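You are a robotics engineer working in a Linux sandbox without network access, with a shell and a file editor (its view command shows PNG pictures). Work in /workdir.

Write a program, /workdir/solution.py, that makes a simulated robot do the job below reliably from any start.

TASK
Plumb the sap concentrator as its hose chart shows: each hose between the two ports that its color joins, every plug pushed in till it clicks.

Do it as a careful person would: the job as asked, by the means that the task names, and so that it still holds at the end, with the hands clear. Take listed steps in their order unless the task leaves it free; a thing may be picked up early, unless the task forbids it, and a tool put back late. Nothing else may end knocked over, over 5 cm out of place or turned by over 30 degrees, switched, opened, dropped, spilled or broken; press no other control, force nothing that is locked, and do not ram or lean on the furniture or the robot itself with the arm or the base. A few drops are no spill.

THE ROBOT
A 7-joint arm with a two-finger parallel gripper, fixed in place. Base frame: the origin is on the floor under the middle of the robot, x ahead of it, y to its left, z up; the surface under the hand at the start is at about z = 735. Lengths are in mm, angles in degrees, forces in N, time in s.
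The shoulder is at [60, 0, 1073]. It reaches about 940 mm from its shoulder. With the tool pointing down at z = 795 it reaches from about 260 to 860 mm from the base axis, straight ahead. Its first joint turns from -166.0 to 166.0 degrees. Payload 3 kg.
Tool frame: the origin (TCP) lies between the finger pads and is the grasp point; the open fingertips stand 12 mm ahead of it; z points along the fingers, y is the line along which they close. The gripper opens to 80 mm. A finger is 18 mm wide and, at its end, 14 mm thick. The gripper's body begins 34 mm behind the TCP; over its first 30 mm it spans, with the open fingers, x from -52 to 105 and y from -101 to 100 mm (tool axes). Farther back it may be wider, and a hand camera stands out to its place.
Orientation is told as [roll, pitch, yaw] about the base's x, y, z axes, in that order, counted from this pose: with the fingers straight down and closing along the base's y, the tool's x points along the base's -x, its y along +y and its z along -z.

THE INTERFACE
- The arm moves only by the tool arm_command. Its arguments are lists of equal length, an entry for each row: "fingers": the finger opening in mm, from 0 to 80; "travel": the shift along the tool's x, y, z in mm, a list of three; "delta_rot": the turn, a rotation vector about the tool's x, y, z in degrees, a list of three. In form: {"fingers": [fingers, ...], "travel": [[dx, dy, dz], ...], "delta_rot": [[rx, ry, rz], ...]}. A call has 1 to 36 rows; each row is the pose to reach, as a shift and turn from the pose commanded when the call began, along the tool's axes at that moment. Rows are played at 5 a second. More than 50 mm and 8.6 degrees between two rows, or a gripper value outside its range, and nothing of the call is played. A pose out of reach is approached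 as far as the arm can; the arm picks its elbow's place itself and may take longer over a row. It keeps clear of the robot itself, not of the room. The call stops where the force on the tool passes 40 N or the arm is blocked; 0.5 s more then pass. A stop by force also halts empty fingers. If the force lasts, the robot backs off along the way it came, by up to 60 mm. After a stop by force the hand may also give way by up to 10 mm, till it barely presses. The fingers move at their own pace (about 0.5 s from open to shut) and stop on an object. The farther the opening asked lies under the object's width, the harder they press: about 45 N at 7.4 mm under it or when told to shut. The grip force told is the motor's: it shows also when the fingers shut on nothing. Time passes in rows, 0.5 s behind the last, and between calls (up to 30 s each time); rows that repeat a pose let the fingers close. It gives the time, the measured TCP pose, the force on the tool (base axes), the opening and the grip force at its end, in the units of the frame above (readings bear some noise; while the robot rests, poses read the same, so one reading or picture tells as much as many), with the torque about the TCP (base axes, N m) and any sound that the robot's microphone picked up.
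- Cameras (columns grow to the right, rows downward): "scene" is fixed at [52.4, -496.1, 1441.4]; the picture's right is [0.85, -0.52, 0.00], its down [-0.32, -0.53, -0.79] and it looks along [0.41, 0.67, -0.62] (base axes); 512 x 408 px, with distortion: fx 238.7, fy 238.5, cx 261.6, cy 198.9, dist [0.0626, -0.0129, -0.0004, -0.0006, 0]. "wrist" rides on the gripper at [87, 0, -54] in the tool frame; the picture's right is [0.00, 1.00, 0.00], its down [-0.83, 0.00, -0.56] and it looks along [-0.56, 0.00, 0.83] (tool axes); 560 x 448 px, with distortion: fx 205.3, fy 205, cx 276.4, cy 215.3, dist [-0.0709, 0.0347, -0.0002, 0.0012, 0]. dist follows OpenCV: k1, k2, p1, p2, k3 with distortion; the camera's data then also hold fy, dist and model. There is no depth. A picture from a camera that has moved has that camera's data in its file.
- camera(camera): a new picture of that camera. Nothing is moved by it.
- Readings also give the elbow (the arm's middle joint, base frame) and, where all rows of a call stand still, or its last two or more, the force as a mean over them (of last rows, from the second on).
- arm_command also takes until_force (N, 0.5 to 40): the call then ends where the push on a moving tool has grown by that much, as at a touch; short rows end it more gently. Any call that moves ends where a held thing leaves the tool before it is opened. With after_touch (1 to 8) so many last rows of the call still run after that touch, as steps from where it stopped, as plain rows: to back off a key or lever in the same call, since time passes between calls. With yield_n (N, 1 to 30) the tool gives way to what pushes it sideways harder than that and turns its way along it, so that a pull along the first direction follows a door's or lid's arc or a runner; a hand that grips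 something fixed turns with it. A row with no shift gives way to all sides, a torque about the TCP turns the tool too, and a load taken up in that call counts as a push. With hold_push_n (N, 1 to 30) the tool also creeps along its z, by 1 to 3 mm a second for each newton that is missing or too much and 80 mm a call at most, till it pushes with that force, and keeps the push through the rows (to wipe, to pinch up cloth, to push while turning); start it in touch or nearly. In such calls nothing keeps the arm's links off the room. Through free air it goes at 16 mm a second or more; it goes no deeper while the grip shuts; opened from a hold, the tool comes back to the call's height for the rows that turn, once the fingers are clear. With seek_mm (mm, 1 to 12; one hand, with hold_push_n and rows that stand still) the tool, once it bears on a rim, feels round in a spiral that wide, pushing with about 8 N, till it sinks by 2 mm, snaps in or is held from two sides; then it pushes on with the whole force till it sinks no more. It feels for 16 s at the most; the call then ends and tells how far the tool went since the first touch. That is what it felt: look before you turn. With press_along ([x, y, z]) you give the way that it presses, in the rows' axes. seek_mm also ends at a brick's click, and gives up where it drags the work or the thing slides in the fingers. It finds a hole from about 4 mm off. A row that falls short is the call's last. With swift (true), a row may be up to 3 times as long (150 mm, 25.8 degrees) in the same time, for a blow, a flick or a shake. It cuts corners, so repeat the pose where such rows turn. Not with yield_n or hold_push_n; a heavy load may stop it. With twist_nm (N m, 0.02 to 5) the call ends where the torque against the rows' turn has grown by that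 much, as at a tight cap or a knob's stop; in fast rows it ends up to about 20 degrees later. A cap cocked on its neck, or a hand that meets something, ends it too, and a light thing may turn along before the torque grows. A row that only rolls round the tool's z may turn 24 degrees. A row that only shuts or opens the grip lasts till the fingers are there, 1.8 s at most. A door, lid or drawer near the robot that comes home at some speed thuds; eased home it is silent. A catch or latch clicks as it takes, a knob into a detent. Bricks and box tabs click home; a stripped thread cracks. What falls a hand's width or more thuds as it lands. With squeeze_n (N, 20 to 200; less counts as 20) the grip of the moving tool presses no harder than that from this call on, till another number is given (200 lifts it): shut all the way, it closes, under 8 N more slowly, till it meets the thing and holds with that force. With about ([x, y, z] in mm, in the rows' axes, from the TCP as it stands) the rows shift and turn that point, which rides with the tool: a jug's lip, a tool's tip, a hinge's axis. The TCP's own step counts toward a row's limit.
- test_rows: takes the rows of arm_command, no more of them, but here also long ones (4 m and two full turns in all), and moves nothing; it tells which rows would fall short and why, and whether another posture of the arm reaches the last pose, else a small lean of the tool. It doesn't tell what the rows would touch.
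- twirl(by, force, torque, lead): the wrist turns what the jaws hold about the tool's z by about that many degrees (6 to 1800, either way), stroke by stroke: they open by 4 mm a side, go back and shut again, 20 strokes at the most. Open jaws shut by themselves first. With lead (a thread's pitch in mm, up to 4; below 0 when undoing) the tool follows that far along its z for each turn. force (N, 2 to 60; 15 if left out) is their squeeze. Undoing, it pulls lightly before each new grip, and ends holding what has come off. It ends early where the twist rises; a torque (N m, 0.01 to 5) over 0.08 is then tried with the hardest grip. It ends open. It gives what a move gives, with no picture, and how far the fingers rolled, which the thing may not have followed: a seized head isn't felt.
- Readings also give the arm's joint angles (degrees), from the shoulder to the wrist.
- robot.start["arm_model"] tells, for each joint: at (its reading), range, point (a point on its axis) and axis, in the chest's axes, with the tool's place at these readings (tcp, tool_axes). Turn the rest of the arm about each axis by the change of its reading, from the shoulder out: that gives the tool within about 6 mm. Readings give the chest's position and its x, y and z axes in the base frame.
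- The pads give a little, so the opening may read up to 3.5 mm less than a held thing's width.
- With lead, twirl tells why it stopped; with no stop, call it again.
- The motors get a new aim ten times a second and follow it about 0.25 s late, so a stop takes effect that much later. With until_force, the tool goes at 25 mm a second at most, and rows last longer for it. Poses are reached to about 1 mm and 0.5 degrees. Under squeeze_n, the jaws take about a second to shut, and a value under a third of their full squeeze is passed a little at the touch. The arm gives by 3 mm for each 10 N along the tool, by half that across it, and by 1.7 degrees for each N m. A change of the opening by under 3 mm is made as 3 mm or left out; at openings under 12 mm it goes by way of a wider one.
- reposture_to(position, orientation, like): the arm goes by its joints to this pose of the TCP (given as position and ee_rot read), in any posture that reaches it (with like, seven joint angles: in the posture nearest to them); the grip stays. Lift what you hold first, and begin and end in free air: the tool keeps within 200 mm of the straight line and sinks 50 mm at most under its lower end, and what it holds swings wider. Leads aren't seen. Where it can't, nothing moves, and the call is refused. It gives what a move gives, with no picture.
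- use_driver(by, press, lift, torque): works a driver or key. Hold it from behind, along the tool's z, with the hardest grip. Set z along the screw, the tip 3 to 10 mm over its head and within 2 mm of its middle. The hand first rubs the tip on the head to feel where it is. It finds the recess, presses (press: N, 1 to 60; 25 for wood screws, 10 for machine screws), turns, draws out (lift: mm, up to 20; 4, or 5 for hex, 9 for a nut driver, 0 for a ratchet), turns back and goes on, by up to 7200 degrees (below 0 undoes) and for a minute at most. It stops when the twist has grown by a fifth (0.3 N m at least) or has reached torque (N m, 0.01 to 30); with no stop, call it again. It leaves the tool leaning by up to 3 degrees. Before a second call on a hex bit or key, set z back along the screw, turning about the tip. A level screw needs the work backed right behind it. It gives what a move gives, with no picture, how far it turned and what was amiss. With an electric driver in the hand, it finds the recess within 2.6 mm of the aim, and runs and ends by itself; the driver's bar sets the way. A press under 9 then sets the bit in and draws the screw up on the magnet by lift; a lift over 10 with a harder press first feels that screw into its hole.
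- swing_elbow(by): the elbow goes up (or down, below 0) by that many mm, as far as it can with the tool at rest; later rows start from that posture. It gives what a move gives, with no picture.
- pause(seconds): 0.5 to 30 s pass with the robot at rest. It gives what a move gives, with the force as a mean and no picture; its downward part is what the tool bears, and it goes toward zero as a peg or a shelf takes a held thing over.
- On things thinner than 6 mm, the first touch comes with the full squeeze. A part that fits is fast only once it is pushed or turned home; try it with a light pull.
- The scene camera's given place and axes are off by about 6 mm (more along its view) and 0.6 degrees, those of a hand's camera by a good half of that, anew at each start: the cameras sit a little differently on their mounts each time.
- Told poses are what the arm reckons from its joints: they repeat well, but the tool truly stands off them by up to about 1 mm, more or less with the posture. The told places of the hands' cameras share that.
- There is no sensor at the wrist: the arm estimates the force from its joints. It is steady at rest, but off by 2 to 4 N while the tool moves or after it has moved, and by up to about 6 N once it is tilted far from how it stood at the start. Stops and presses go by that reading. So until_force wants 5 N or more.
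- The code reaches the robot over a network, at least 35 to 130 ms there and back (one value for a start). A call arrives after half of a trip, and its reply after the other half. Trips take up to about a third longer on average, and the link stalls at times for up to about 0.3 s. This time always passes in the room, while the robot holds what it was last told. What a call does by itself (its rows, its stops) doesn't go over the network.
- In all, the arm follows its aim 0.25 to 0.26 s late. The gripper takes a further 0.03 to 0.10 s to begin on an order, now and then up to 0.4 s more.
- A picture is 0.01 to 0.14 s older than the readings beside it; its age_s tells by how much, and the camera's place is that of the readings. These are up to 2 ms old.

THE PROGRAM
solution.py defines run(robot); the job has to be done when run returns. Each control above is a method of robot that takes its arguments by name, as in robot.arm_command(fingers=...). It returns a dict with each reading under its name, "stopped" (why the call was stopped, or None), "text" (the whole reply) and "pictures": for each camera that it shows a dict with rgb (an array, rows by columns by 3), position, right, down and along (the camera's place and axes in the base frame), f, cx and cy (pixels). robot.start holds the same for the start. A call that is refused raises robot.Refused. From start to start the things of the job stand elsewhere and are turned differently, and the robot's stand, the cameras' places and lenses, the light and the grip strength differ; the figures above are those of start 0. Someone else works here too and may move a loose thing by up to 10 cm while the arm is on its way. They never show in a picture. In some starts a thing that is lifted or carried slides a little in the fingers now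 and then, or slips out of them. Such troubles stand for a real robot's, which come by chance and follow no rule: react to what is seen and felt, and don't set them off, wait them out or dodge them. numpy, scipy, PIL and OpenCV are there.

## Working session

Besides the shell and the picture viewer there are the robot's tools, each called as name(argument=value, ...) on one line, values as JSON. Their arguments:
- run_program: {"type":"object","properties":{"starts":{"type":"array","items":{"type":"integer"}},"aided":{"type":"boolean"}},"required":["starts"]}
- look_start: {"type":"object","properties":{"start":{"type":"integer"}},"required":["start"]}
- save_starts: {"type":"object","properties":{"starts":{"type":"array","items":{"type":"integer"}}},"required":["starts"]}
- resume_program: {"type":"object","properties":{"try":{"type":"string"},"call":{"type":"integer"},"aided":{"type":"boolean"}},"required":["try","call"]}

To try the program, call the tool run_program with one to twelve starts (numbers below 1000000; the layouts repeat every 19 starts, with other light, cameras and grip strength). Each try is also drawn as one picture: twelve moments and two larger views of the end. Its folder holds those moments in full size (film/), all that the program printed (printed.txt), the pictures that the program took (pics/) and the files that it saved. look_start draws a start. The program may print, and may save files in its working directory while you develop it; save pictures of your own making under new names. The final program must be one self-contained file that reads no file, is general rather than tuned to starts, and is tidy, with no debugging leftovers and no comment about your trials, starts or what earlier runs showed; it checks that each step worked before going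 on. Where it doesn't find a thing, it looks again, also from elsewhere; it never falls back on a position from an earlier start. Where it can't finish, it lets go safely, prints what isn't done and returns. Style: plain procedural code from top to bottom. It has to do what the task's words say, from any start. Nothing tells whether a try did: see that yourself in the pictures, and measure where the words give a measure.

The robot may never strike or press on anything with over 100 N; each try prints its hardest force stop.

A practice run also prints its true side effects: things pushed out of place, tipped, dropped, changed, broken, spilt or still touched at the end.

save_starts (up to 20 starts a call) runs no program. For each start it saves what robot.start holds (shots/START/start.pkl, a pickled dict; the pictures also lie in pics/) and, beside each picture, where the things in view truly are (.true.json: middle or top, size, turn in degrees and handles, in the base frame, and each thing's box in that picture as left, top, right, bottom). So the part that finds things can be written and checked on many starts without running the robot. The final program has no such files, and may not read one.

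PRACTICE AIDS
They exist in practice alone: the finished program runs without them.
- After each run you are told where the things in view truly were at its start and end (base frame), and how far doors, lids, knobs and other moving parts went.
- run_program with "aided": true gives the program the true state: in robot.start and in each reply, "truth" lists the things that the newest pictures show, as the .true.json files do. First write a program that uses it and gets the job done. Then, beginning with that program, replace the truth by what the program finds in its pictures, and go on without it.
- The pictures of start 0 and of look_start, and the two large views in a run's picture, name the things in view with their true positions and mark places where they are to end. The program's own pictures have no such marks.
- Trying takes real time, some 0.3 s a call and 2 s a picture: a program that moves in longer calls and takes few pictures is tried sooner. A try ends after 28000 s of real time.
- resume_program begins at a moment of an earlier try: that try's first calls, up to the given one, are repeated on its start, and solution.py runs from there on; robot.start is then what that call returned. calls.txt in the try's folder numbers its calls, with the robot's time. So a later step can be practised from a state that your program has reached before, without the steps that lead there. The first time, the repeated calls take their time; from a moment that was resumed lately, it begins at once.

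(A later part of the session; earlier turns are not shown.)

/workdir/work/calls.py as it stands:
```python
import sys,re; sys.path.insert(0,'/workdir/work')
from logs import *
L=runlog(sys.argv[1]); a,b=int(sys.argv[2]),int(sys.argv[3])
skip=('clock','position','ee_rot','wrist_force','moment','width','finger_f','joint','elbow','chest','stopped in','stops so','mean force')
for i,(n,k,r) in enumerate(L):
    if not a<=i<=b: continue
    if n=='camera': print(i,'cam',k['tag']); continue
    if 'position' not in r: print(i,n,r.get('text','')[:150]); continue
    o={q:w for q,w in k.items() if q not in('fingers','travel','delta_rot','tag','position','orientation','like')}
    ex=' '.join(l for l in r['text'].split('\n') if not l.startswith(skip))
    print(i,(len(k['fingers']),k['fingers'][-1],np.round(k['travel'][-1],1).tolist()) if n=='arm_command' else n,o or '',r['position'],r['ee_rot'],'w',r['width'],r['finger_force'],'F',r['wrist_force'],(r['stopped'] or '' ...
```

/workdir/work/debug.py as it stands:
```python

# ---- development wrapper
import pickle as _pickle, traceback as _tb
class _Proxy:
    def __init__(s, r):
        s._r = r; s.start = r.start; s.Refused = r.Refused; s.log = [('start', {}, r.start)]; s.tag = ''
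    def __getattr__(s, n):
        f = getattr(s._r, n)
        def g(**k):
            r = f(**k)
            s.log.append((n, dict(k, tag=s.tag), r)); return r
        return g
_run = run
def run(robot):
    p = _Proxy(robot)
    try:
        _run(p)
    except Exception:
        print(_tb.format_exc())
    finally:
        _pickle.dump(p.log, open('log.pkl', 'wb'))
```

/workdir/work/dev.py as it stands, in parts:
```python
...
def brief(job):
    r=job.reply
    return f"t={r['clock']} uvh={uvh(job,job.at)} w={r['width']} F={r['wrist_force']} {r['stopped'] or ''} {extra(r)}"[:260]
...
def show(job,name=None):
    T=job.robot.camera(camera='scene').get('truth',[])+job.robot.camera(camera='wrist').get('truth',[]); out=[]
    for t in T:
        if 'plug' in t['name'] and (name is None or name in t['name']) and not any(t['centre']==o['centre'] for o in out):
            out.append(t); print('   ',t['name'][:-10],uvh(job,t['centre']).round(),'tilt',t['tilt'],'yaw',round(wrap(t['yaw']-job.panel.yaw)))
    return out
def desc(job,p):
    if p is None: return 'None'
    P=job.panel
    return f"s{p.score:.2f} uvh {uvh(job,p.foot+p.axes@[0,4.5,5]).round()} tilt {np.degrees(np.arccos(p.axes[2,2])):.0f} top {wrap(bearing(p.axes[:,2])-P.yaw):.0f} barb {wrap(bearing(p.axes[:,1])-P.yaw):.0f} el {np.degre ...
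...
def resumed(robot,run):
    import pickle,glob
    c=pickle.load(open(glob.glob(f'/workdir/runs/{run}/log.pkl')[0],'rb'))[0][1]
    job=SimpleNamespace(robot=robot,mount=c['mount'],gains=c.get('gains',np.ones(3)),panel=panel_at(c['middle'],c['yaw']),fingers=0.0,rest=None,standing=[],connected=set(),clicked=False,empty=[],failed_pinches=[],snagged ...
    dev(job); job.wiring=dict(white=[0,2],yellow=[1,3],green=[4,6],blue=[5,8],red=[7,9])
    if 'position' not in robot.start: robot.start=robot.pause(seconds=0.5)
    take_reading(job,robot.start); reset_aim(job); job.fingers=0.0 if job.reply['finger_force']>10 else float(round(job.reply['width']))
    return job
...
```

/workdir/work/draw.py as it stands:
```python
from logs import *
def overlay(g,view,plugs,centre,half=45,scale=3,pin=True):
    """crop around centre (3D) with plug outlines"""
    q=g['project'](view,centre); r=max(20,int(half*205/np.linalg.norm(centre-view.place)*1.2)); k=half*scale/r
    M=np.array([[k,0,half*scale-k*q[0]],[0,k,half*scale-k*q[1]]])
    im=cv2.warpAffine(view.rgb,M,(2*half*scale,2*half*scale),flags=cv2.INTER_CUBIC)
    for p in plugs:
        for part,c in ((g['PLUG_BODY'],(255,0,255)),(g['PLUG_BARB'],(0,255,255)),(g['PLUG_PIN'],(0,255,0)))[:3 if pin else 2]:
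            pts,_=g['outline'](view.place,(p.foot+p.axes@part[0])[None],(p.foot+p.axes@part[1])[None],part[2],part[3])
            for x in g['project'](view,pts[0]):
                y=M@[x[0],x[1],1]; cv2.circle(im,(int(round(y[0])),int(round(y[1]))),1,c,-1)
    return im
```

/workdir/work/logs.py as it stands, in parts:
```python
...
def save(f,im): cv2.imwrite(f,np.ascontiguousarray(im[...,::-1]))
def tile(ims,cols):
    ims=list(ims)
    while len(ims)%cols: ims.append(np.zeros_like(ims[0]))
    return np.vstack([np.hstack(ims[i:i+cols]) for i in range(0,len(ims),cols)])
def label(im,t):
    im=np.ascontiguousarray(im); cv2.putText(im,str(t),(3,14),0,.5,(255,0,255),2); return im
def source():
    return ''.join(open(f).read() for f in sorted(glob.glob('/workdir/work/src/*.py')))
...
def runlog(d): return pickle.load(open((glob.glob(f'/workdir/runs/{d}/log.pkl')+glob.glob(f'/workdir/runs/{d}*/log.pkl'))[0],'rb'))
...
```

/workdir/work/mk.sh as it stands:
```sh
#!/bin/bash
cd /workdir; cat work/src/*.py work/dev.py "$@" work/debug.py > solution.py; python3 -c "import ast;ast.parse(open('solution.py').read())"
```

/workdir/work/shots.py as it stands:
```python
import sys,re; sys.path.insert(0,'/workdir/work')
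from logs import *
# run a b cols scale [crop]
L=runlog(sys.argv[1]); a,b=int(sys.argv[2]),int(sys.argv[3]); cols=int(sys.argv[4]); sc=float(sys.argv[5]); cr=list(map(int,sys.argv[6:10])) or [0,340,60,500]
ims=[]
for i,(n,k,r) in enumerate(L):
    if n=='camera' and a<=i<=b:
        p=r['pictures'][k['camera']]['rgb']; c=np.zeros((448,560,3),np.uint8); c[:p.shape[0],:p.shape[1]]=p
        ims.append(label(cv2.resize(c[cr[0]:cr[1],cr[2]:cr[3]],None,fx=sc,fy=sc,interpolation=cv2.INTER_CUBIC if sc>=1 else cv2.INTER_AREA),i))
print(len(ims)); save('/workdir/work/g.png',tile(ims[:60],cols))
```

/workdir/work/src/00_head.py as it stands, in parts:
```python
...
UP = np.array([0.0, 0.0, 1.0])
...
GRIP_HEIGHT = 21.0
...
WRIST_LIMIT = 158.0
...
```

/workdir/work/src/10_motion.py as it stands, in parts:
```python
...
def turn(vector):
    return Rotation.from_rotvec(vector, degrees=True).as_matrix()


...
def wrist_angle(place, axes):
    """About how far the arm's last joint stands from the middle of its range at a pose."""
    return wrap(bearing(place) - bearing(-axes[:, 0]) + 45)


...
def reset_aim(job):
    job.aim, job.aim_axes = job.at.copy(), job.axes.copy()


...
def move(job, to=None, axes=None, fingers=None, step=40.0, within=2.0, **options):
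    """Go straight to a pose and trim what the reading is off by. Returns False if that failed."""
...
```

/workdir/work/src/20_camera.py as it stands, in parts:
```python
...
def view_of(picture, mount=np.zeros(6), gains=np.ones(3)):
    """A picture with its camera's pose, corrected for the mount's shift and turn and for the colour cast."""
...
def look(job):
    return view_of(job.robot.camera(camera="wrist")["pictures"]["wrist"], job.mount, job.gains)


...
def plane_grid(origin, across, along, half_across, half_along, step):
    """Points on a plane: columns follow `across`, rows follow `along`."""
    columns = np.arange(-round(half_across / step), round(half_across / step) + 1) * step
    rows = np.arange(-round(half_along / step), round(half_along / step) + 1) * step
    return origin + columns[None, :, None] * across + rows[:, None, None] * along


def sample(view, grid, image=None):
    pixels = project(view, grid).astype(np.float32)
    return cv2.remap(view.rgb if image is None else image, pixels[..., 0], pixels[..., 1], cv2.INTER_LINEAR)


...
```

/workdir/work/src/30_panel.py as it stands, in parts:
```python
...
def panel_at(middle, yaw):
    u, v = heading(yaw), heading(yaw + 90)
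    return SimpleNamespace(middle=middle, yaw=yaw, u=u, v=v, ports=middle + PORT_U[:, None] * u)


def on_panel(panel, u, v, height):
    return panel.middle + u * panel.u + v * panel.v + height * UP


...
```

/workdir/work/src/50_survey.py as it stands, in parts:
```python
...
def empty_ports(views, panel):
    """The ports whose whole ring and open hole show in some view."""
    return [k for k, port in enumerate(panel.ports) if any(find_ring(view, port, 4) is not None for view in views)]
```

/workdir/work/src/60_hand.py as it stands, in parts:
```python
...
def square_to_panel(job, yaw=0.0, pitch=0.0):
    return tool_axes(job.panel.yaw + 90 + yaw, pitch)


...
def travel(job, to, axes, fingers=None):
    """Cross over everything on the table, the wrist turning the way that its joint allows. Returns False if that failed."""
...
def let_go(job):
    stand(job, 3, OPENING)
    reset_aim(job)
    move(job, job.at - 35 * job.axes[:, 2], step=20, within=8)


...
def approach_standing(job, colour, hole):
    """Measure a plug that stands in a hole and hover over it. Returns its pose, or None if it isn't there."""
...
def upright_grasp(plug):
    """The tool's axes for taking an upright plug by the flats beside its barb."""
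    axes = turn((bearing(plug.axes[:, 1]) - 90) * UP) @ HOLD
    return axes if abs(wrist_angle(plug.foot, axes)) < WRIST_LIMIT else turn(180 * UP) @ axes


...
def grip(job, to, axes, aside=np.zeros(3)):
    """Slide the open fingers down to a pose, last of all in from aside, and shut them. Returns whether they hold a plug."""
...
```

View /workdir/work/g.png

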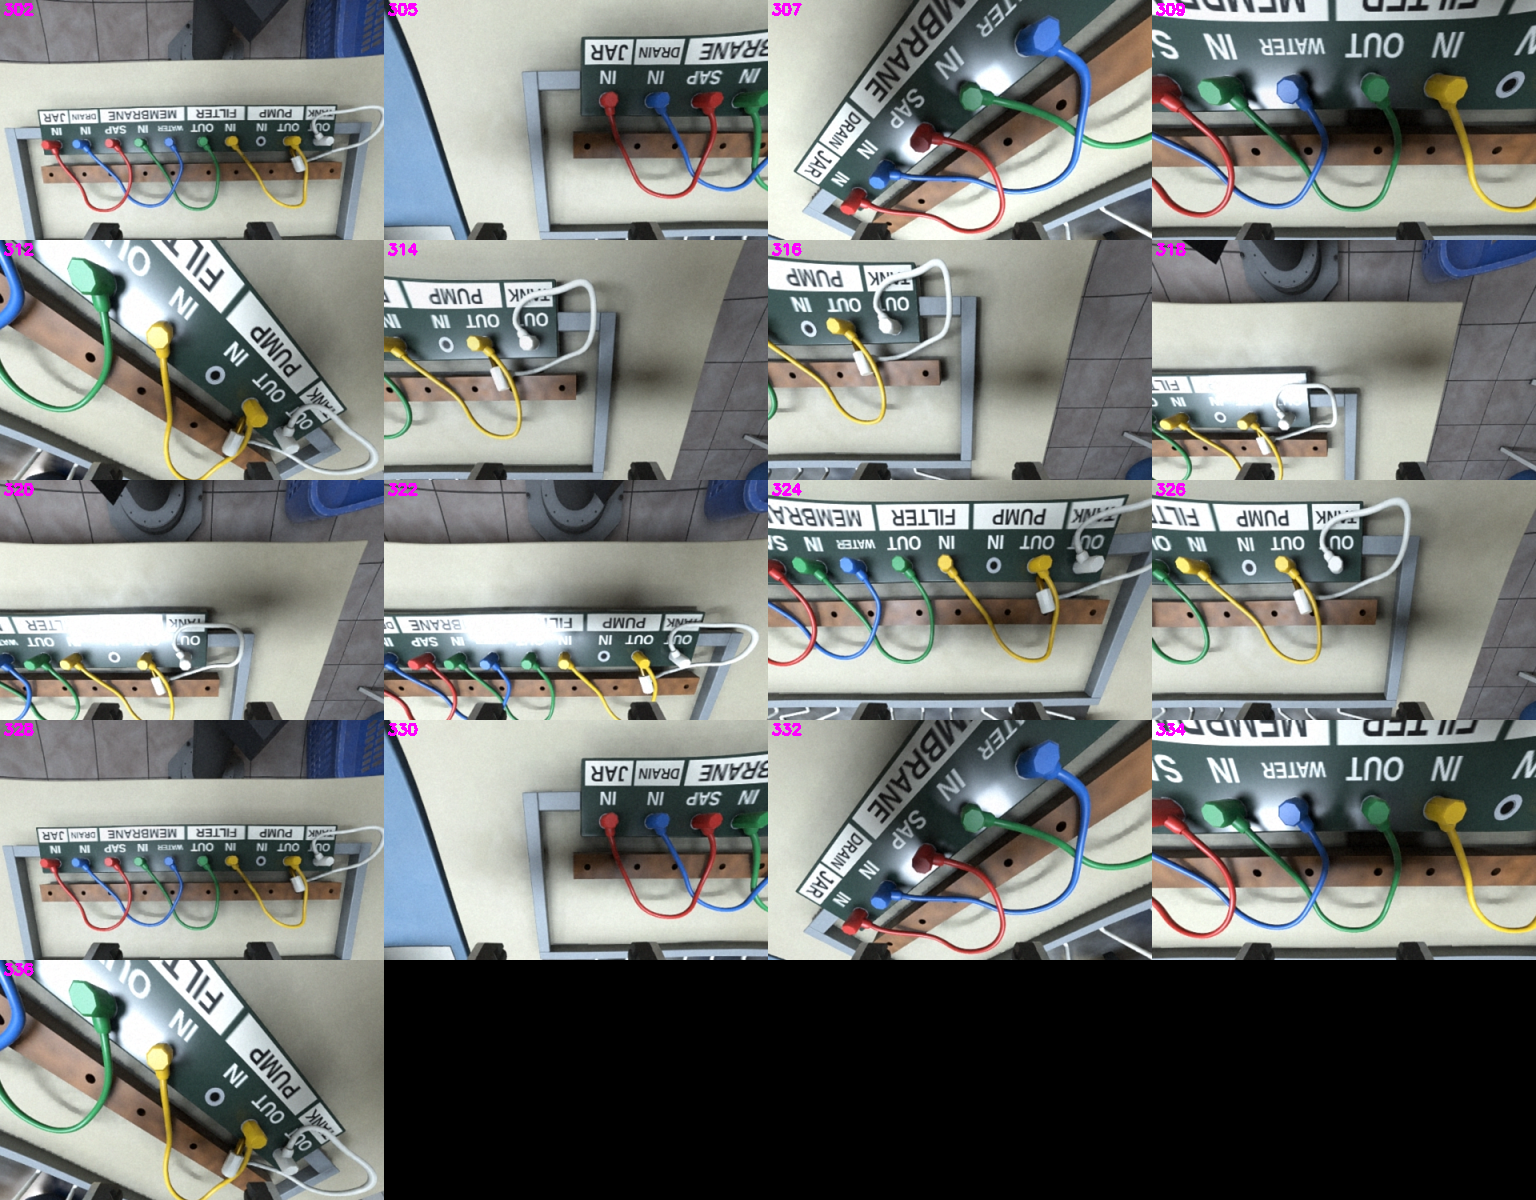

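```bash
cd /workdir/work; cat b9.py; cat b7.py; cat logs.py; cut -c1-130 ../runs/021_start33/notes.txt | head -60
```

```text
import sys,os,re; sys.path.insert(0,'/workdir/work')
from draw import *
exec(source()); g=globals(); ims=[]
for p in pickle.load(open('/workdir/work/held.pkl','rb')):
    if p['kind']!='pinch' or abs(p['foot'][0])<1: continue
    v=view_of(p['pic'],p['mount'],p['gains']); t=p['truth']; score=body_and_pin_scorer([v],p['colour'])
    sc=lambda feet,axes,m: score(p['at']+feet@p['axes'].T,p['axes']@axes,m)
    fits=[refine_plug(sc,p['foot']+[24*np.sin(np.radians(s)),0,24*np.cos(np.radians(s))-24],turn([0,s,0])@HOLD.T,(4,1.5,0),(1.5,8,0)) for s in (-40,-20,0,20,40,65)]
    f=max(fits,key=lambda f:f.score); pitch=np.degrees(np.arctan2(-f.axes[0,2],-f.axes[2,2]))
    tc=p['axes'].T@(t['centre']-p['at']); c=f.foot+5*f.axes[:,2]
    print(p['run'],p['i'],p['colour'],p['what'],f"s{f.score:.2f} pitch {pitch:.0f} true {t['tilt']}",'dx,dz',(c-tc)[[0,2]].round(),np.round([x.score for x in fits],2))
    if p['what']=='upright':
        q=SimpleNamespace(foot=p['at']+p['axes']@f.foot,axes=p['axes']@f.axes)
        ims.append(label(overlay(g,v,[q],p['at']+p['axes']@[0,0,25],30,4),f"{p['run'][1:3]}_{p['run'][9:]} {pitch:.0f} t{t['tilt']}"))
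save('/workdir/work/g.png',tile(ims,7))
import sys,os,re; sys.path.insert(0,'/workdir/work')
from draw import *
exec(source()); g=globals(); ims=[]
for p in pickle.load(open('/workdir/work/loose.pkl','rb')):
    if not re.search(sys.argv[1],f"{p['colour']} {p['run']} {p['i']}"): continue
    V=[view_of(x,p['mount'],p['gains']) for x in p['pics']]; Pn=panel_at(p['middle'],p['yaw']); job=SimpleNamespace(panel=Pn); t=p['truth']
    q=search_plug(V,p['colour'],box_of_places(job,p['place']+[5,5,0],50,50,2.5),p['taken'])
    e=q.foot+q.axes@[0,4.5,5]-t['centre']; tilt=np.degrees(np.arccos(q.axes[2,2]))
    print(p['run'],p['i'],p['colour'],f"{q.score:.2f}",e.round(),'tilt',round(tilt),t['tilt'],'barb el',round(np.degrees(np.arcsin(q.axes[2,1]))))
    if q.score<0.7 or np.abs(e).max()>3: ims+=[label(overlay(g,v,[q],np.array(t['centre'],float),45,3),p['run'][-2:]+' '+str(p['i'])) for v in V]
if ims: save('/workdir/work/g.png',tile(ims[:30],6))
import pickle,glob,sys,numpy as np,cv2
def survey(s):
    f=glob.glob(f'/workdir/runs/00[567]_start{s}/log.pkl')[0]; return pickle.load(open(f,'rb'))
def pics(L): return {k['tag']:r['pictures']['wrist'] for n,k,r in L if n=='camera'}
def save(f,im): cv2.imwrite(f,np.ascontiguousarray(im[...,::-1]))
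def tile(ims,cols):
    ims=list(ims)
    while len(ims)%cols: ims.append(np.zeros_like(ims[0]))
    return np.vstack([np.hstack(ims[i:i+cols]) for i in range(0,len(ims),cols)])
def label(im,t):
    im=np.ascontiguousarray(im); cv2.putText(im,str(t),(3,14),0,.5,(255,0,255),2); return im
def source():
    return ''.join(open(f).read() for f in sorted(glob.glob('/workdir/work/src/*.py')))
def calibrated(s,g):
    c=pickle.load(open('/workdir/work/cal.pkl','rb'))[s]
    return {t:g['view_of'](p,c['mount']) for t,p in pics(survey(s)).items()}, g['panel_at'](c['middle'],c['yaw']), c['truth']
def runlog(d): return pickle.load(open((glob.glob(f'/workdir/runs/{d}/log.pkl')+glob.glob(f'/workdir/runs/{d}*/log.pkl'))[0],'rb'))
def allpics(L,cam='wrist'): return [(k['tag'],r['pictures'][cam]) for n,k,r in L if n=='camera' and cam in r['pictures']]
14 stock wyyggbbrr [0, 1, 2, 3, 4, 5, 6, 7, 8, 9] t=15.1 uvh=[-305.    77.3  158.5] w=80.0 F=[1.4, -1.3, 0.5]  
17 [0, 2, 1, 3, 4, 6, 5, 8, 7, 9] t=21.6 uvh=[2.000e-01 6.480e+01 2.399e+02] w=80.0 F=[2.5, -2.3, 0.0]  
35 loose white s0.83 uvh [-330.   40.  -16.] tilt 90 top 55 barb -35 el 13 t=38.2 uvh=[-339.8   26.    84.8] w=80.0 F=[1.2, -0.5, 
39 pick white s0.70 yaw 23 h-0 t=43.4 uvh=[-221.4   63.8   79.9] w=30.9 F=[-0.4, 1.2, -1.8]  
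45 lay [-221.   63.    0.] barb 177 -> [-247.4  -43.8   -0.3] t=62.1 uvh=[-220.6   64.1  299.7] w=16.6 F=[0.3, 0.9, -2.6]  
49 held s0.89 [ 2.2 -0.1 -0. ] p-3 true [-0. -0. -0.] t4 t=76.8 uvh=[-220.7   64.    84.6] w=16.6 F=[-0.2, -0.4, 0.2]  
55 port None False d20.2 t=87.5 uvh=[-220.8   59.9   20.7] w=16.6 F=[2.2, 0.6, 1.4] stopped in row 2: it sank and bears again, or 
70 stock wyyggbbrr [0, 1, 2, 3, 4, 5, 6, 7, 8, 9] t=105.3 uvh=[-309.9   79.8  160. ] w=79.6 F=[-0.3, 0.2, 2.0]  
88 loose white s0.56 uvh [-236.  -54.   10.] tilt 87 top 94 barb 2 el 37 t=120.9 uvh=[-240.1  -73.8   85.2] w=79.6 F=[1.7, -1.0, -
88 plan 156 pinch 70 slant 75 [4. 0. 8.] 24.0 wall (-369, 50, 0) t=120.9 uvh=[-240.1  -73.8   85.2] w=79.6 F=[1.7, -1.0, -0.1]  
100 upright 0.55 [0.43 0.44 0.35 0.5  0.43 0.35] t=155.9 uvh=[-383.4   50.9   84.5] w=15.7 F=[-0.2, 0.9, -2.9]  
102 held s0.49 [ 0.9 -0.7 -0. ] p1 true [-2.  0.  1.] t4 t=162.3 uvh=[-263.1    0.5   85. ] w=15.7 F=[-1.3, 1.7, -0.9]  
110 port 0 True d22.4 t=184.8 uvh=[-262.7   -0.3   29.6] w=15.9 F=[2.8, 1.6, 28.1]  heard: snap
127 stock wyyggbbrr [2, 3, 4, 5, 6, 7, 8, 9] t=205.6 uvh=[-310.5   79.8  161. ] w=80.0 F=[0.9, -1.0, -3.2]  
131 pick white s0.68 yaw 38 h0 t=210.8 uvh=[-218.2   60.5   81.7] w=31.3 F=[1.8, 1.2, 0.3]  
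141 held s0.69 [ 0.7  0.4 -0. ] p-0 true [ 0. -0.  0.] t2 t=227.6 uvh=[-1.468e+02  1.000e-01  8.480e+01] w=16.6 F=[-2.1, 1.9, -4.5
147 port 2 True d20.1 t=242.8 uvh=[-146.5    0.6   20.4] w=16.6 F=[0.1, -0.7, 4.3] stopped in row 2: it sank and bears again, or i
154 pick yellow s0.39 yaw -4 h-0 t=249.8 uvh=[-96.1  58.1  80.1] w=30.6 F=[1.9, 1.0, -0.2]  
163 held s0.66 [-0.3  0.7 -0. ] p3 true [-1. -0. -1.] t0 t=264.4 uvh=[-85.7  -0.6  85.1] w=16.6 F=[-1.1, 0.2, -1.8]  
170 port 3 True d20.5 t=278.4 uvh=[-83.5  -0.4  20.7] w=16.6 F=[1.1, -0.6, 3.4] stopped in row 2: it sank and bears again, or is h
177 pick yellow s0.50 yaw -8 h-0 t=285.5 uvh=[-169.3   60.9   79.9] w=30.6 F=[1.9, 1.2, -0.5]  
184 held s0.71 [ 1.4  0.2 -0. ] p5 true [-1. -1.  1.] t1 t=298.4 uvh=[-2.014e+02  2.000e-01  8.500e+01] w=16.6 F=[1.6, 1.1, 0.3]  
188 missed t=303.1 uvh=[-2.004e+02  1.000e-01  4.670e+01] w=16.6 F=[1.7, 0.8, 2.6] stopped in row 3: the force on the tool changed
190 held s0.87 [-5.2 -0.1 -0. ] p2 true [-0. -0. -6.] t1 t=305.4 uvh=[-200.6   -0.8   84.7] w=16.6 F=[1.9, -0.5, -1.0]  
200 port 1 False d1.9 t=342.1 uvh=[-195.5   -4.5   38.9] w=16.6 F=[1.7, -2.0, 0.1] stopped in row 5: the force on the tool passed 
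215 stock ggbbrr [4, 5, 6, 7, 8, 9] t=359.1 uvh=[-311.1   80.2  160. ] w=79.6 F=[1.1, -2.5, 1.4]  stops so far: 1, the hardest at 
219 not there t=363.6 uvh=[-190.8   -4.2   79.7] w=30.6 F=[0.7, -0.1, -0.5]  stops so far: 1, the hardest at 43 N
237 loose yellow s0.45 uvh [-185.  -35.   25.] tilt 8 top -52 barb 105 el 7 t=379.5 uvh=[-183.8  -41.7   85.5] w=80.0 F=[1.9, -1.8
237 plan 9 pinch 7 slant -7 [0. 0. 0.] 21.0 wall None t=379.5 uvh=[-183.8  -41.7   85.5] w=80.0 F=[1.9, -1.8, -0.1]  stops so far:
245 held s0.75 [ 2.4  0.7 -0.2] p12 true [-1. -0. -0.] t3 t=394.6 uvh=[-201.1   -0.8   85.4] w=16.6 F=[-0.1, -0.5, -1.6]  stops so
252 port 1 False d19.4 t=414.6 uvh=[-198.9   -1.2   21.6] w=16.6 F=[-2.8, -3.7, 5.3] stopped in row 5: the force on the tool passe
267 stock ggbbrr [4, 5, 6, 7, 8, 9] t=432.3 uvh=[-310.5   79.4  160.4] w=79.6 F=[0.9, -1.7, 0.8]  stops so far: 2, the hardest at 
271 not there t=437.1 uvh=[-208.3    5.9   79.8] w=30.6 F=[1.5, 0.5, -0.3]  stops so far: 2, the hardest at 44 N
289 loose yellow s0.58 uvh [-203.    4.   12.] tilt 4 top -41 barb 129 el 4 t=453.3 uvh=[-204.5   -1.5   84.8] w=80.0 F=[2.4, -1.1
289 plan 3 pinch 3 slant -4 [0. 0. 0.] 21.0 wall None t=453.3 uvh=[-204.5   -1.5   84.8] w=80.0 F=[2.4, -1.1, 0.7]  stops so far: 
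297 held s0.70 [ 2.6  0.7 -0.1] p7 true [-0.  0.  0.] t3 t=467.8 uvh=[-201.4    0.3   86. ] w=16.6 F=[1.6, 0.0, -2.0]  stops so fa
305 port 1 False d18.2 t=491.0 uvh=[-199.3   -0.4   22.8] w=16.6 F=[2.3, -2.6, 5.6] stopped in row 4: the force on the tool passed
320 stock ggbbrr [4, 5, 6, 7, 8, 9] t=508.4 uvh=[-309.6   80.2  158.2] w=80.0 F=[0.2, -0.7, 1.3]  stops so far: 3, the hardest at 
325 pick yellow s0.35 yaw 39 h5 t=514.2 uvh=[-201.6   -2.7   80.7] w=31.3 F=[-0.1, 0.3, 0.2]  stops so far: 3, the hardest at 44 N
333 held s0.70 [ 0.3  0.4 -0. ] p3 true [-0.  0.  0.] t1 t=525.0 uvh=[-2.016e+02  2.000e-01  8.460e+01] w=16.6 F=[-0.3, -0.9, -0.3
343 port 1 False d16.3 t=548.6 uvh=[-201.     0.5   24.6] w=16.6 F=[-1.5, -1.3, 8.0] stopped in row 5: the force on the tool passe
365 loose yellow s0.61 uvh [-204.    4.   11.] tilt 4 top -40 barb 128 el 4 t=570.1 uvh=[-204.    -2.5   85. ] w=80.0 F=[0.7, 1.2,
365 plan 3 pinch 3 slant -4 [0. 0. 0.] 21.0 wall None t=570.1 uvh=[-204.    -2.5   85. ] w=80.0 F=[0.7, 1.2, -0.4]  stops so far: 
372 held s0.72 [ 2.5  0.2 -0.1] p7 true [ 1. -0. -1.] t3 t=583.8 uvh=[-2.015e+02  1.000e-01  8.490e+01] w=16.6 F=[0.9, 1.0, -0.1] 
378 port 1 False d19.9 t=606.8 uvh=[-199.5    0.    21. ] w=16.6 F=[-0.8, -1.1, 4.8] stopped in row 4: the force on the tool passe
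393 stock ggbbrr [4, 5, 6, 7, 8, 9] t=623.8 uvh=[-310.4   80.6  158.1] w=80.0 F=[-0.9, -3.2, 2.1]  stops so far: 5, the hardest at
397 pick yellow s0.40 yaw 37 h3 t=628.8 uvh=[-205.4   12.4   78.5] w=31.3 F=[-0.2, -0.4, -1.5]  stops so far: 5, the hardest at 44
406 held s0.83 [ 6.7  0.1 -0. ] p4 true [ 7. -1. -2.] t1 t=641.0 uvh=[-200.6   -0.4   84.4] w=16.2 F=[1.4, 1.7, -0.8]  stops so fa
415 port 1 True d24.1 t=662.9 uvh=[-204.6    5.8   17.4] w=16.2 F=[0.6, -1.9, 31.4]  heard: snap stops so far: 5, the hardest at 4
431 stock ggbbrr [4, 5, 6, 7, 8, 9] t=681.6 uvh=[-310.3   79.8  160.4] w=79.8 F=[0.1, -1.6, 1.5]  stops so far: 5, the hardest at 
435 pick green s0.58 yaw -1 h-0 t=686.8 uvh=[-40.2  60.8  80.4] w=31.1 F=[0.2, -0.3, 0.5]  stops so far: 5, the hardest at 44 N
444 held s0.52 [ 1.2  0.7 -0. ] p5 true [-2. -0.  0.] t0 t=701.2 uvh=[-30.9   0.   84. ] w=16.6 F=[-0.7, 0.8, -0.9]  stops so far:
451 port 4 True d20.6 t=720.8 uvh=[-30.2  -0.1  20.6] w=16.6 F=[-2.0, -0.9, 1.9] stopped in row 2: it sank and bears again, or is 
458 pick green s0.46 yaw 45 h0 t=728.4 uvh=[32.3 56.9 79.7] w=30.6 F=[0.0, 0.6, -0.6]  stops so far: 5, the hardest at 44 N
464 snag t=739.7 uvh=[57.7 32.4 84.3] w=0.0 F=[-1.1, 0.5, -0.1] stopped in row 2: the held thing left the tool; the commanded pose
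478 stock bbrr [5, 6, 7, 8, 9] t=755.2 uvh=[-309.8   79.8  159.4] w=79.7 F=[-1.7, -3.3, 0.9]  stops so far: 5, the hardest at 44 N
496 loose green s0.64 uvh [27. 38. -1.] tilt 20 top -6 barb 114 el 10 t=772.1 uvh=[32.1 29.7 84.8] w=79.7 F=[0.9, 0.9, -0.3]  stop
496 plan 30 pinch 29 slant 1 [0. 0. 5.] 21.0 wall None t=772.1 uvh=[32.1 29.7 84.8] w=79.7 F=[0.9, 0.9, -0.3]  stops so far: 5, th
503 held s0.61 [-0.5 -0.3 -0. ] p1 true [-0. -0. -2.] t2 t=788.8 uvh=[85.3 -0.3 85.1] w=16.2 F=[-1.3, -0.2, -0.7]  stops so far: 5
508 port 6 True d21.6 t=798.8 uvh=[85.5 -0.2 24.4] w=16.2 F=[0.2, -0.1, 0.8] stopped in row 2: it sank and bears again, or is held
```

```bash
cd /workdir/work; python3 shots.py 021_start33 196 296 6 0.6 0 300 60 500; grep -l "held.pkl" *.py; cat draw.py
```

```text
35
b9.py
mkheld.py
from logs import *
def overlay(g,view,plugs,centre,half=45,scale=3,pin=True):
    """crop around centre (3D) with plug outlines"""
    q=g['project'](view,centre); r=max(20,int(half*205/np.linalg.norm(centre-view.place)*1.2)); k=half*scale/r
    M=np.array([[k,0,half*scale-k*q[0]],[0,k,half*scale-k*q[1]]])
    im=cv2.warpAffine(view.rgb,M,(2*half*scale,2*half*scale),flags=cv2.INTER_CUBIC)
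    for p in plugs:
        for part,c in ((g['PLUG_BODY'],(255,0,255)),(g['PLUG_BARB'],(0,255,255)),(g['PLUG_PIN'],(0,255,0)))[:3 if pin else 2]:
            pts,_=g['outline'](view.place,(p.foot+p.axes@part[0])[None],(p.foot+p.axes@part[1])[None],part[2],part[3])
            for x in g['project'](view,pts[0]):
                y=M@[x[0],x[1],1]; cv2.circle(im,(int(round(y[0])),int(round(y[1]))),1,c,-1)
    return im
```

View /workdir/work/g.png

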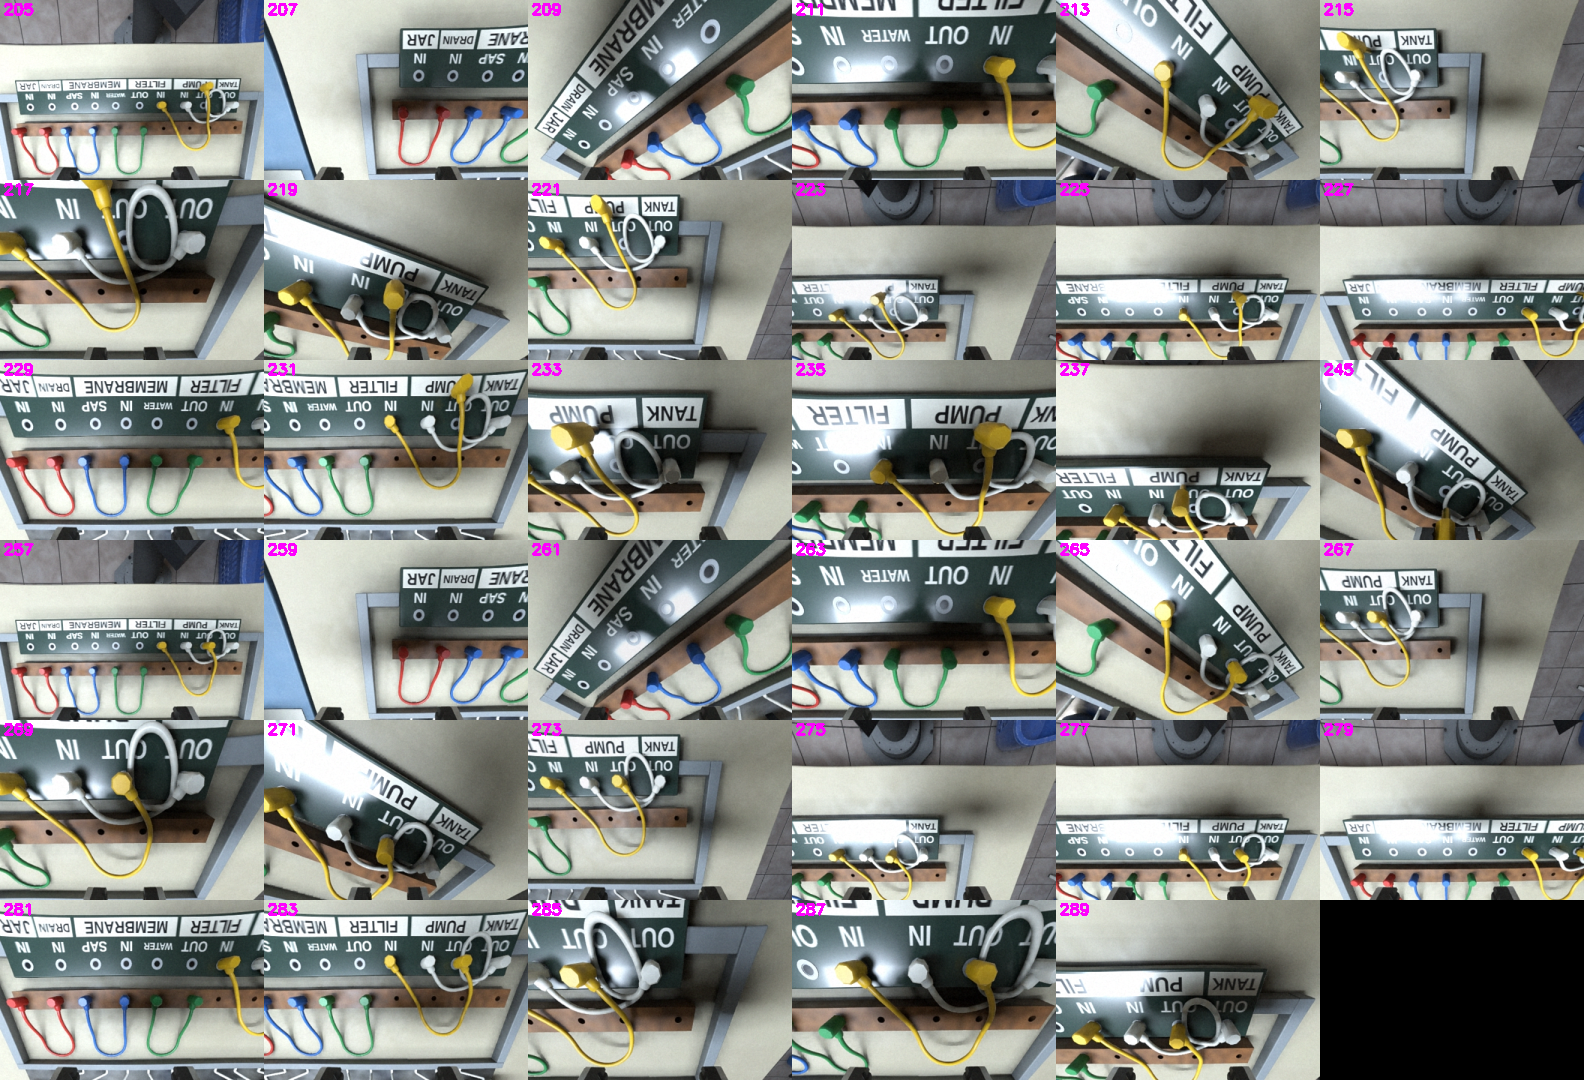

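```bash
cd /workdir/work; cat > v1.py <<'E'
import sys; sys.path.insert(0,'/workdir/work')
from logs import *
exec(source())
# ortho views at each stock tour's last lookout
ims=[]
for run in sys.argv[2:]:
    L=runlog(run); c=L[0][1]; P=panel_at(c['middle'],c['yaw'])
    side=-1 if sys.argv[1]=='w' else 1
    for i,(n,k,r) in enumerate(L):
        if 'position' in r: at=np.array(r['position'])-P.middle
        if n=='camera' and 'wrist' in r['pictures'] and np.linalg.norm([at@P.u-side*310,at@P.v-80,at[2]-160])<12:
            v=view_of(r['pictures']['wrist'],c['mount'],c.get('gains',np.ones(3)))
            ims.append(label(sample(v,plane_grid(on_panel(P,side*270,50,10),P.u,-P.v,190,150,1.5)),f"{run[1:3]}_{run[9:]} {i}"))
            if sum(1 for _ in ims)%6==0: break
    while len(ims)%6: ims.append(np.zeros_like(ims[0]))
save('/workdir/work/g.png',tile(ims,6))
E
python3 v1.py w 021_start33 021_start39 021_start42 020_start14 020_start4 019_start1
```

```text
(no output)
```

View /workdir/work/g.png

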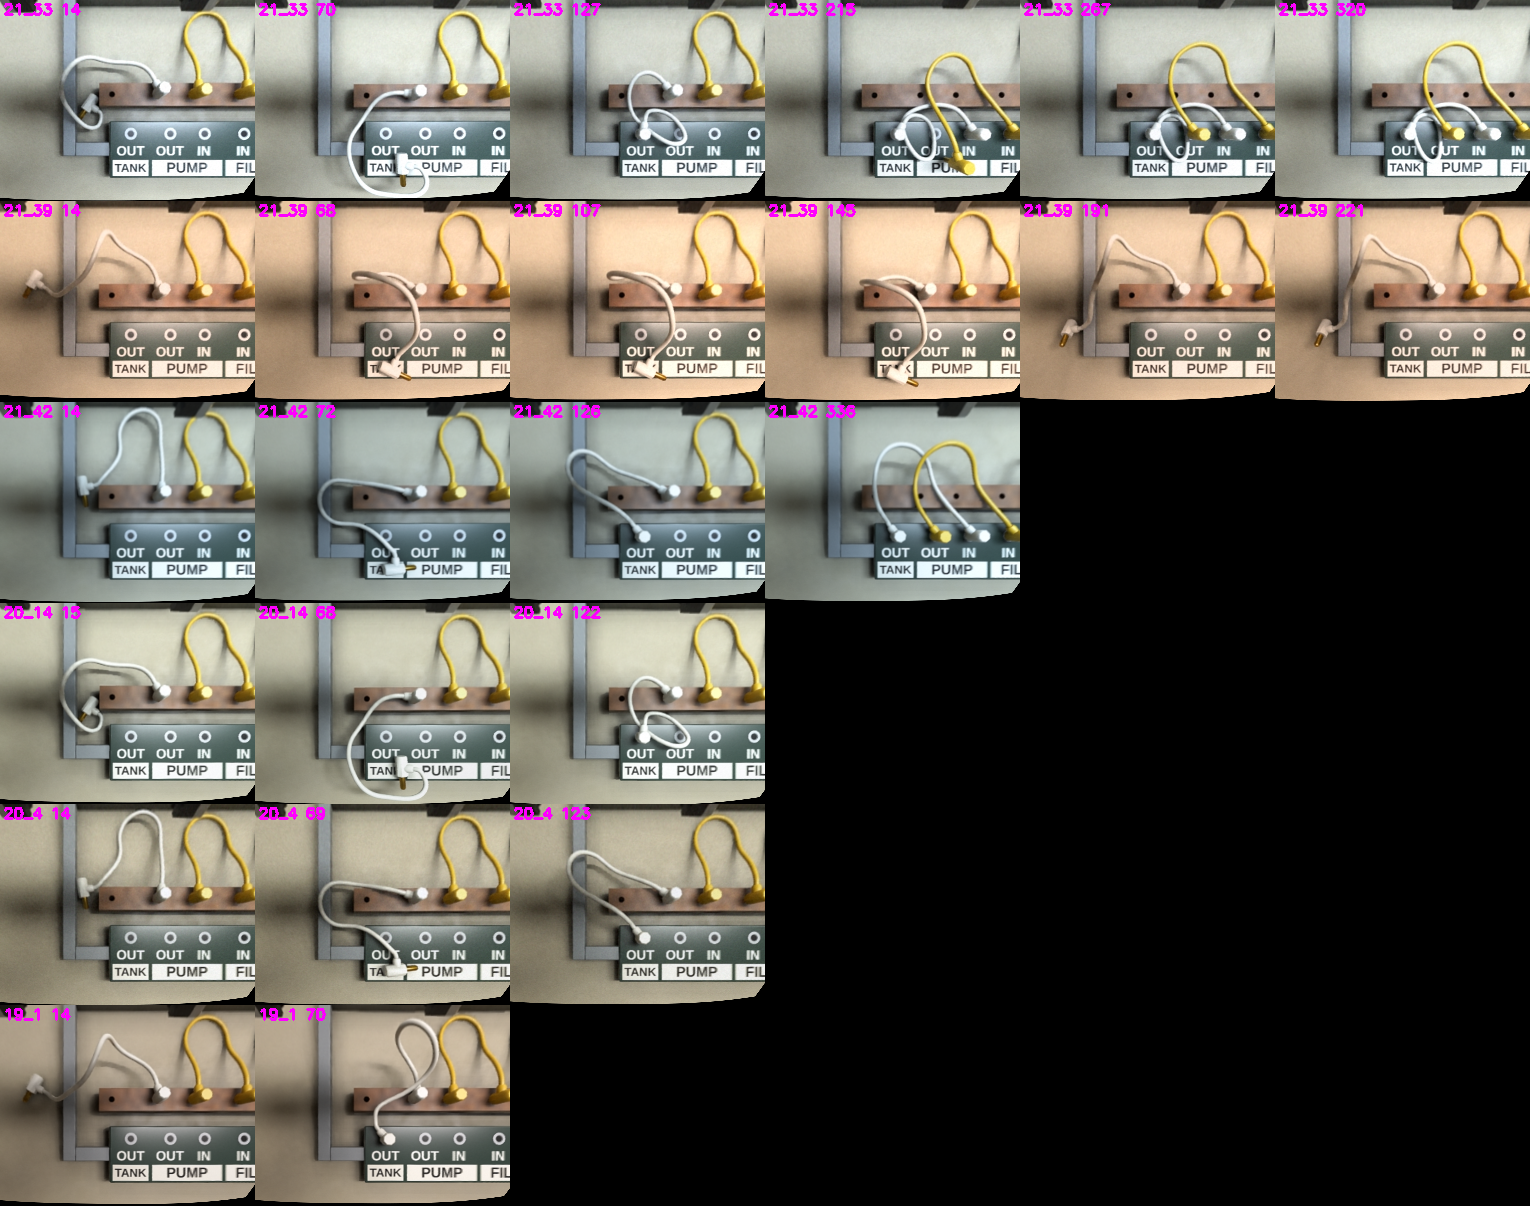

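```bash
cd /workdir/work; python3 calls.py 021_start33 104 113 | cut -c1-250; cat > e13.py <<'E'
def run(robot):
    job = resumed(robot,'021_start33'); job.connected={0}
    def top():
        v=view_of(job.robot.camera(camera='scene')['pictures']['scene']); look(job)
    print(wrist_angle(job.at,job.axes), job.reply['joint angles'] if 'joint angles' in job.reply else job.reply.keys())
    let_go(job)
    for delta in (70,-140,-90):
        plug=approach_standing(job,'white',job.panel.ports[0]); print(desc(job,plug))
        axes=upright_grasp(plug)
        if abs(wrist_angle(plug.foot,axes)-delta)>WRIST_LIMIT: axes=turn(180*UP)@axes; travel(job,job.aim,axes)
        print(grip(job,plug.foot+GRIP_HEIGHT*UP,axes), brief(job)[:100])
        reset_aim(job)
        print(move(job,axes=turn(delta*UP)@job.aim_axes,until_force=15), brief(job)[:140], job.reply['moment'])
        let_go(job)
        travel(job,on_panel(job.panel,-310,80,160),square_to_panel(job,0,12),80); v=look(job); print(empty_ports([v],job.panel)); show(job,'white')
E
./mk.sh work/e13.py
```

```text
104 (2, 0.0, [-0.1, 0.6, -0.1])  [237.4, 458.7, 833.0] [0.2, 0.1, 165.9] w 15.7 40.1 F [1.3, -1.2, -0.1]  
105 (2, 0.0, [-0.0, 0.5, -0.1])  [236.9, 457.3, 832.8] [-0.2, -0.2, 165.9] w 15.7 40.1 F [0.0, -0.5, 0.6]  
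106 (3, 0.0, [0.2, -0.9, 16.7]) {'until_force': 7} [236.9, 458.3, 816.8] [-0.3, -0.2, 165.9] w 15.7 39.8 F [-1.5, 0.8, 2.5]  
107 (2, 0.0, [0.4, -0.0, 0.6]) {'until_force': 7} [236.9, 458.3, 816.9] [-0.3, -0.2, 165.9] w 15.7 40.2 F [-1.7, 0.5, 3.1]  
108 (2, 0.0, [0.4, -0.0, 0.7]) {'until_force': 7} [237.9, 458.0, 815.4] [-0.3, -0.2, 165.9] w 15.7 40.6 F [-2.3, 0.8, 3.1]  
109 (2, 0.0, [0.0, 0.0, 0.0]) {'hold_push_n': 30, 'seek_mm': 4} [241.4, 457.6, 796.5] [-0.4, 0.1, 166.0] w 15.7 39.6 F [-2.4, -0.4, 3.3] stopped in row 2: it sank and bears again, or is held from two sides;  the tool went since the first touch: [2.7,
110 (25, 0.0, [0.0, 0.0, 0.0]) {'hold_push_n': 30, 'yield_n': 2} [241.9, 457.5, 790.8] [-1.0, -0.9, 166.4] w 15.9 39.9 F [2.8, 1.6, 28.1]  heard: snap
111 (3, 31.0, [0.0, 0.0, 0.0])  [241.9, 457.5, 790.8] [-1.0, -0.8, 166.4] w 30.8 0.1 F [1.9, 0.5, 1.0]  
112 (3, 31.0, [0.0, 0.0, -35.0])  [240.4, 453.6, 812.4] [0.0, -1.3, 166.4] w 30.8 0.1 F [-1.1, 1.3, 0.8]  
113 (2, 31.0, [0.7, -3.5, -13.4])  [242.2, 456.6, 826.2] [-1.0, -0.9, 166.4] w 30.8 0.1 F [0.2, 1.3, -1.1]  
```

resume_program(try="021_start33", call=110, aided=true)

```text
start 33: the program ran to its end; ended at 264 s after 59 calls; force stops 0; side effects: none; picture: runs/030_start33/film.png
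truly, at the start (base frame, mm): white hose middle [257.0, 545.0, 768.0]; white hose plug middle [224.0, 533.0, 744.0], turned 100.0 degrees; white hose plug middle [318.0, 477.0, 766.0], turned -20.0 degrees; yellow hose middle [443.0, 468.0, 751.0]; yellow hose plug middle [359.0, 435.0, 766.0], turned -45.0 degrees; yellow hose plug middle [410.0, 384.0, 766.0], turned -45.0 degrees; green hose middle [533.0, 378.0, 751.0]; green hose plug middle [450.0, 345.0, 766.0], turned -45.0 degrees; green hose plug middle [501.0, 294.0, 766.0], turned -45.0 degrees; blue hose middle [624.0, 287.0, 751.0]; blue hose plug middle [540.0, 254.0, 766.0], turned -45.0 degrees; blue hose plug middle [591.0, 203.0, 766.0], turned -45.0 degrees; red hose middle [714.0, 197.0, 751.0]; red hose plug middle [631.0, 164.0, 766.0], turned -45.0 degrees; red hose plug middle [682.0, 113.0, 766.0], turned -45.0 degrees; hose rest middle [472.0, 316.0, 748.0], turned -45.0 degrees
truly, at the end (base frame, mm): white hose middle [273.0, 465.0, 769.0]; white hose plug middle [241.0, 453.0, 768.0], turned 155.0 degrees; white hose plug middle [315.0, 475.0, 767.0], turned 9.0 degrees; yellow hose middle [442.0, 467.0, 751.0]; yellow hose plug middle [358.0, 435.0, 766.0], turned -45.0 degrees; yellow hose plug middle [409.0, 384.0, 766.0], turned -46.0 degrees; green hose middle [532.0, 377.0, 751.0]; green hose plug middle [449.0, 344.0, 766.0], turned -45.0 degrees; green hose plug middle [500.0, 294.0, 766.0], turned -46.0 degrees; blue hose middle [623.0, 287.0, 751.0]; blue hose plug middle [540.0, 254.0, 766.0], turned -45.0 degrees; blue hose plug middle [591.0, 203.0, 766.0], turned -46.0 degrees; red hose middle [714.0, 196.0, 751.0]; red hose plug middle [630.0, 164.0, 766.0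], turned -45.0 degrees; red hose plug middle [681.0, 113.0, 766.0], turned -46.0 degrees; hose rest middle [471.0, 316.0, 748.0], turned -45.0 degrees
-59.26216720610324 [52.7, 23.6, 13.2, 137.9, -13.2, 18.8, -89.1]
s0.72 uvh [-262.    4.    5.] tilt 1 top -52 barb 75 el 0
True t=202.8 uvh=[-262.5   -0.5   22. ] w=16.9 F=[-1.8, 0.9, 1.6]  mean force: [-1.39, 0.65, 1.71]
True t=205.6 uvh=[-2.622e+02 -2.000e-01  2.220e+01] w=16.6 F=[2.5, -2.0, -1.1]   [-0.11, 0.28, -0.25]
[2, 3]
    white [-266.    3.    5.] tilt 0 yaw 54
    white [-224.   63.    6.] tilt 2 yaw 63
s0.83 uvh [-265.    2.    5.] tilt 1 top -166 barb 141 el -1
True t=221.2 uvh=[-261.2   -1.    21. ] w=16.8 F=[0.3, -0.1, 0.7]  mean force: [0.28, -0.2, 1.36]
True t=227.7 uvh=[-263.1   -0.5   21.9] w=16.8 F=[-7.6, 10.5, 3.6]   [0.21, 0.06, 0.06]
[2, 3]
    white [-257.    0.    6.] tilt 1 yaw -86
    white [-223.   64.    6.] tilt 3 yaw 56
s0.69 uvh [-260.    1.    5.] tilt 1 top -150 barb 33 el 1
True t=251.9 uvh=[-263.8   -0.9   20.4] w=17.9 F=[-0.4, 1.9, 1.7]  mean force: [-0.02, 1.92, 1.89]
True t=257.0 uvh=[-263.3    0.7   21.1] w=17.9 F=[12.8, 6.9, 0.3]   [-0.04, -0.28, 0.09]
[2, 3]
    white [-260.   -4.    7.] tilt 1 yaw -160
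    white [-223.   64.    6.] tilt 3 yaw 54
```

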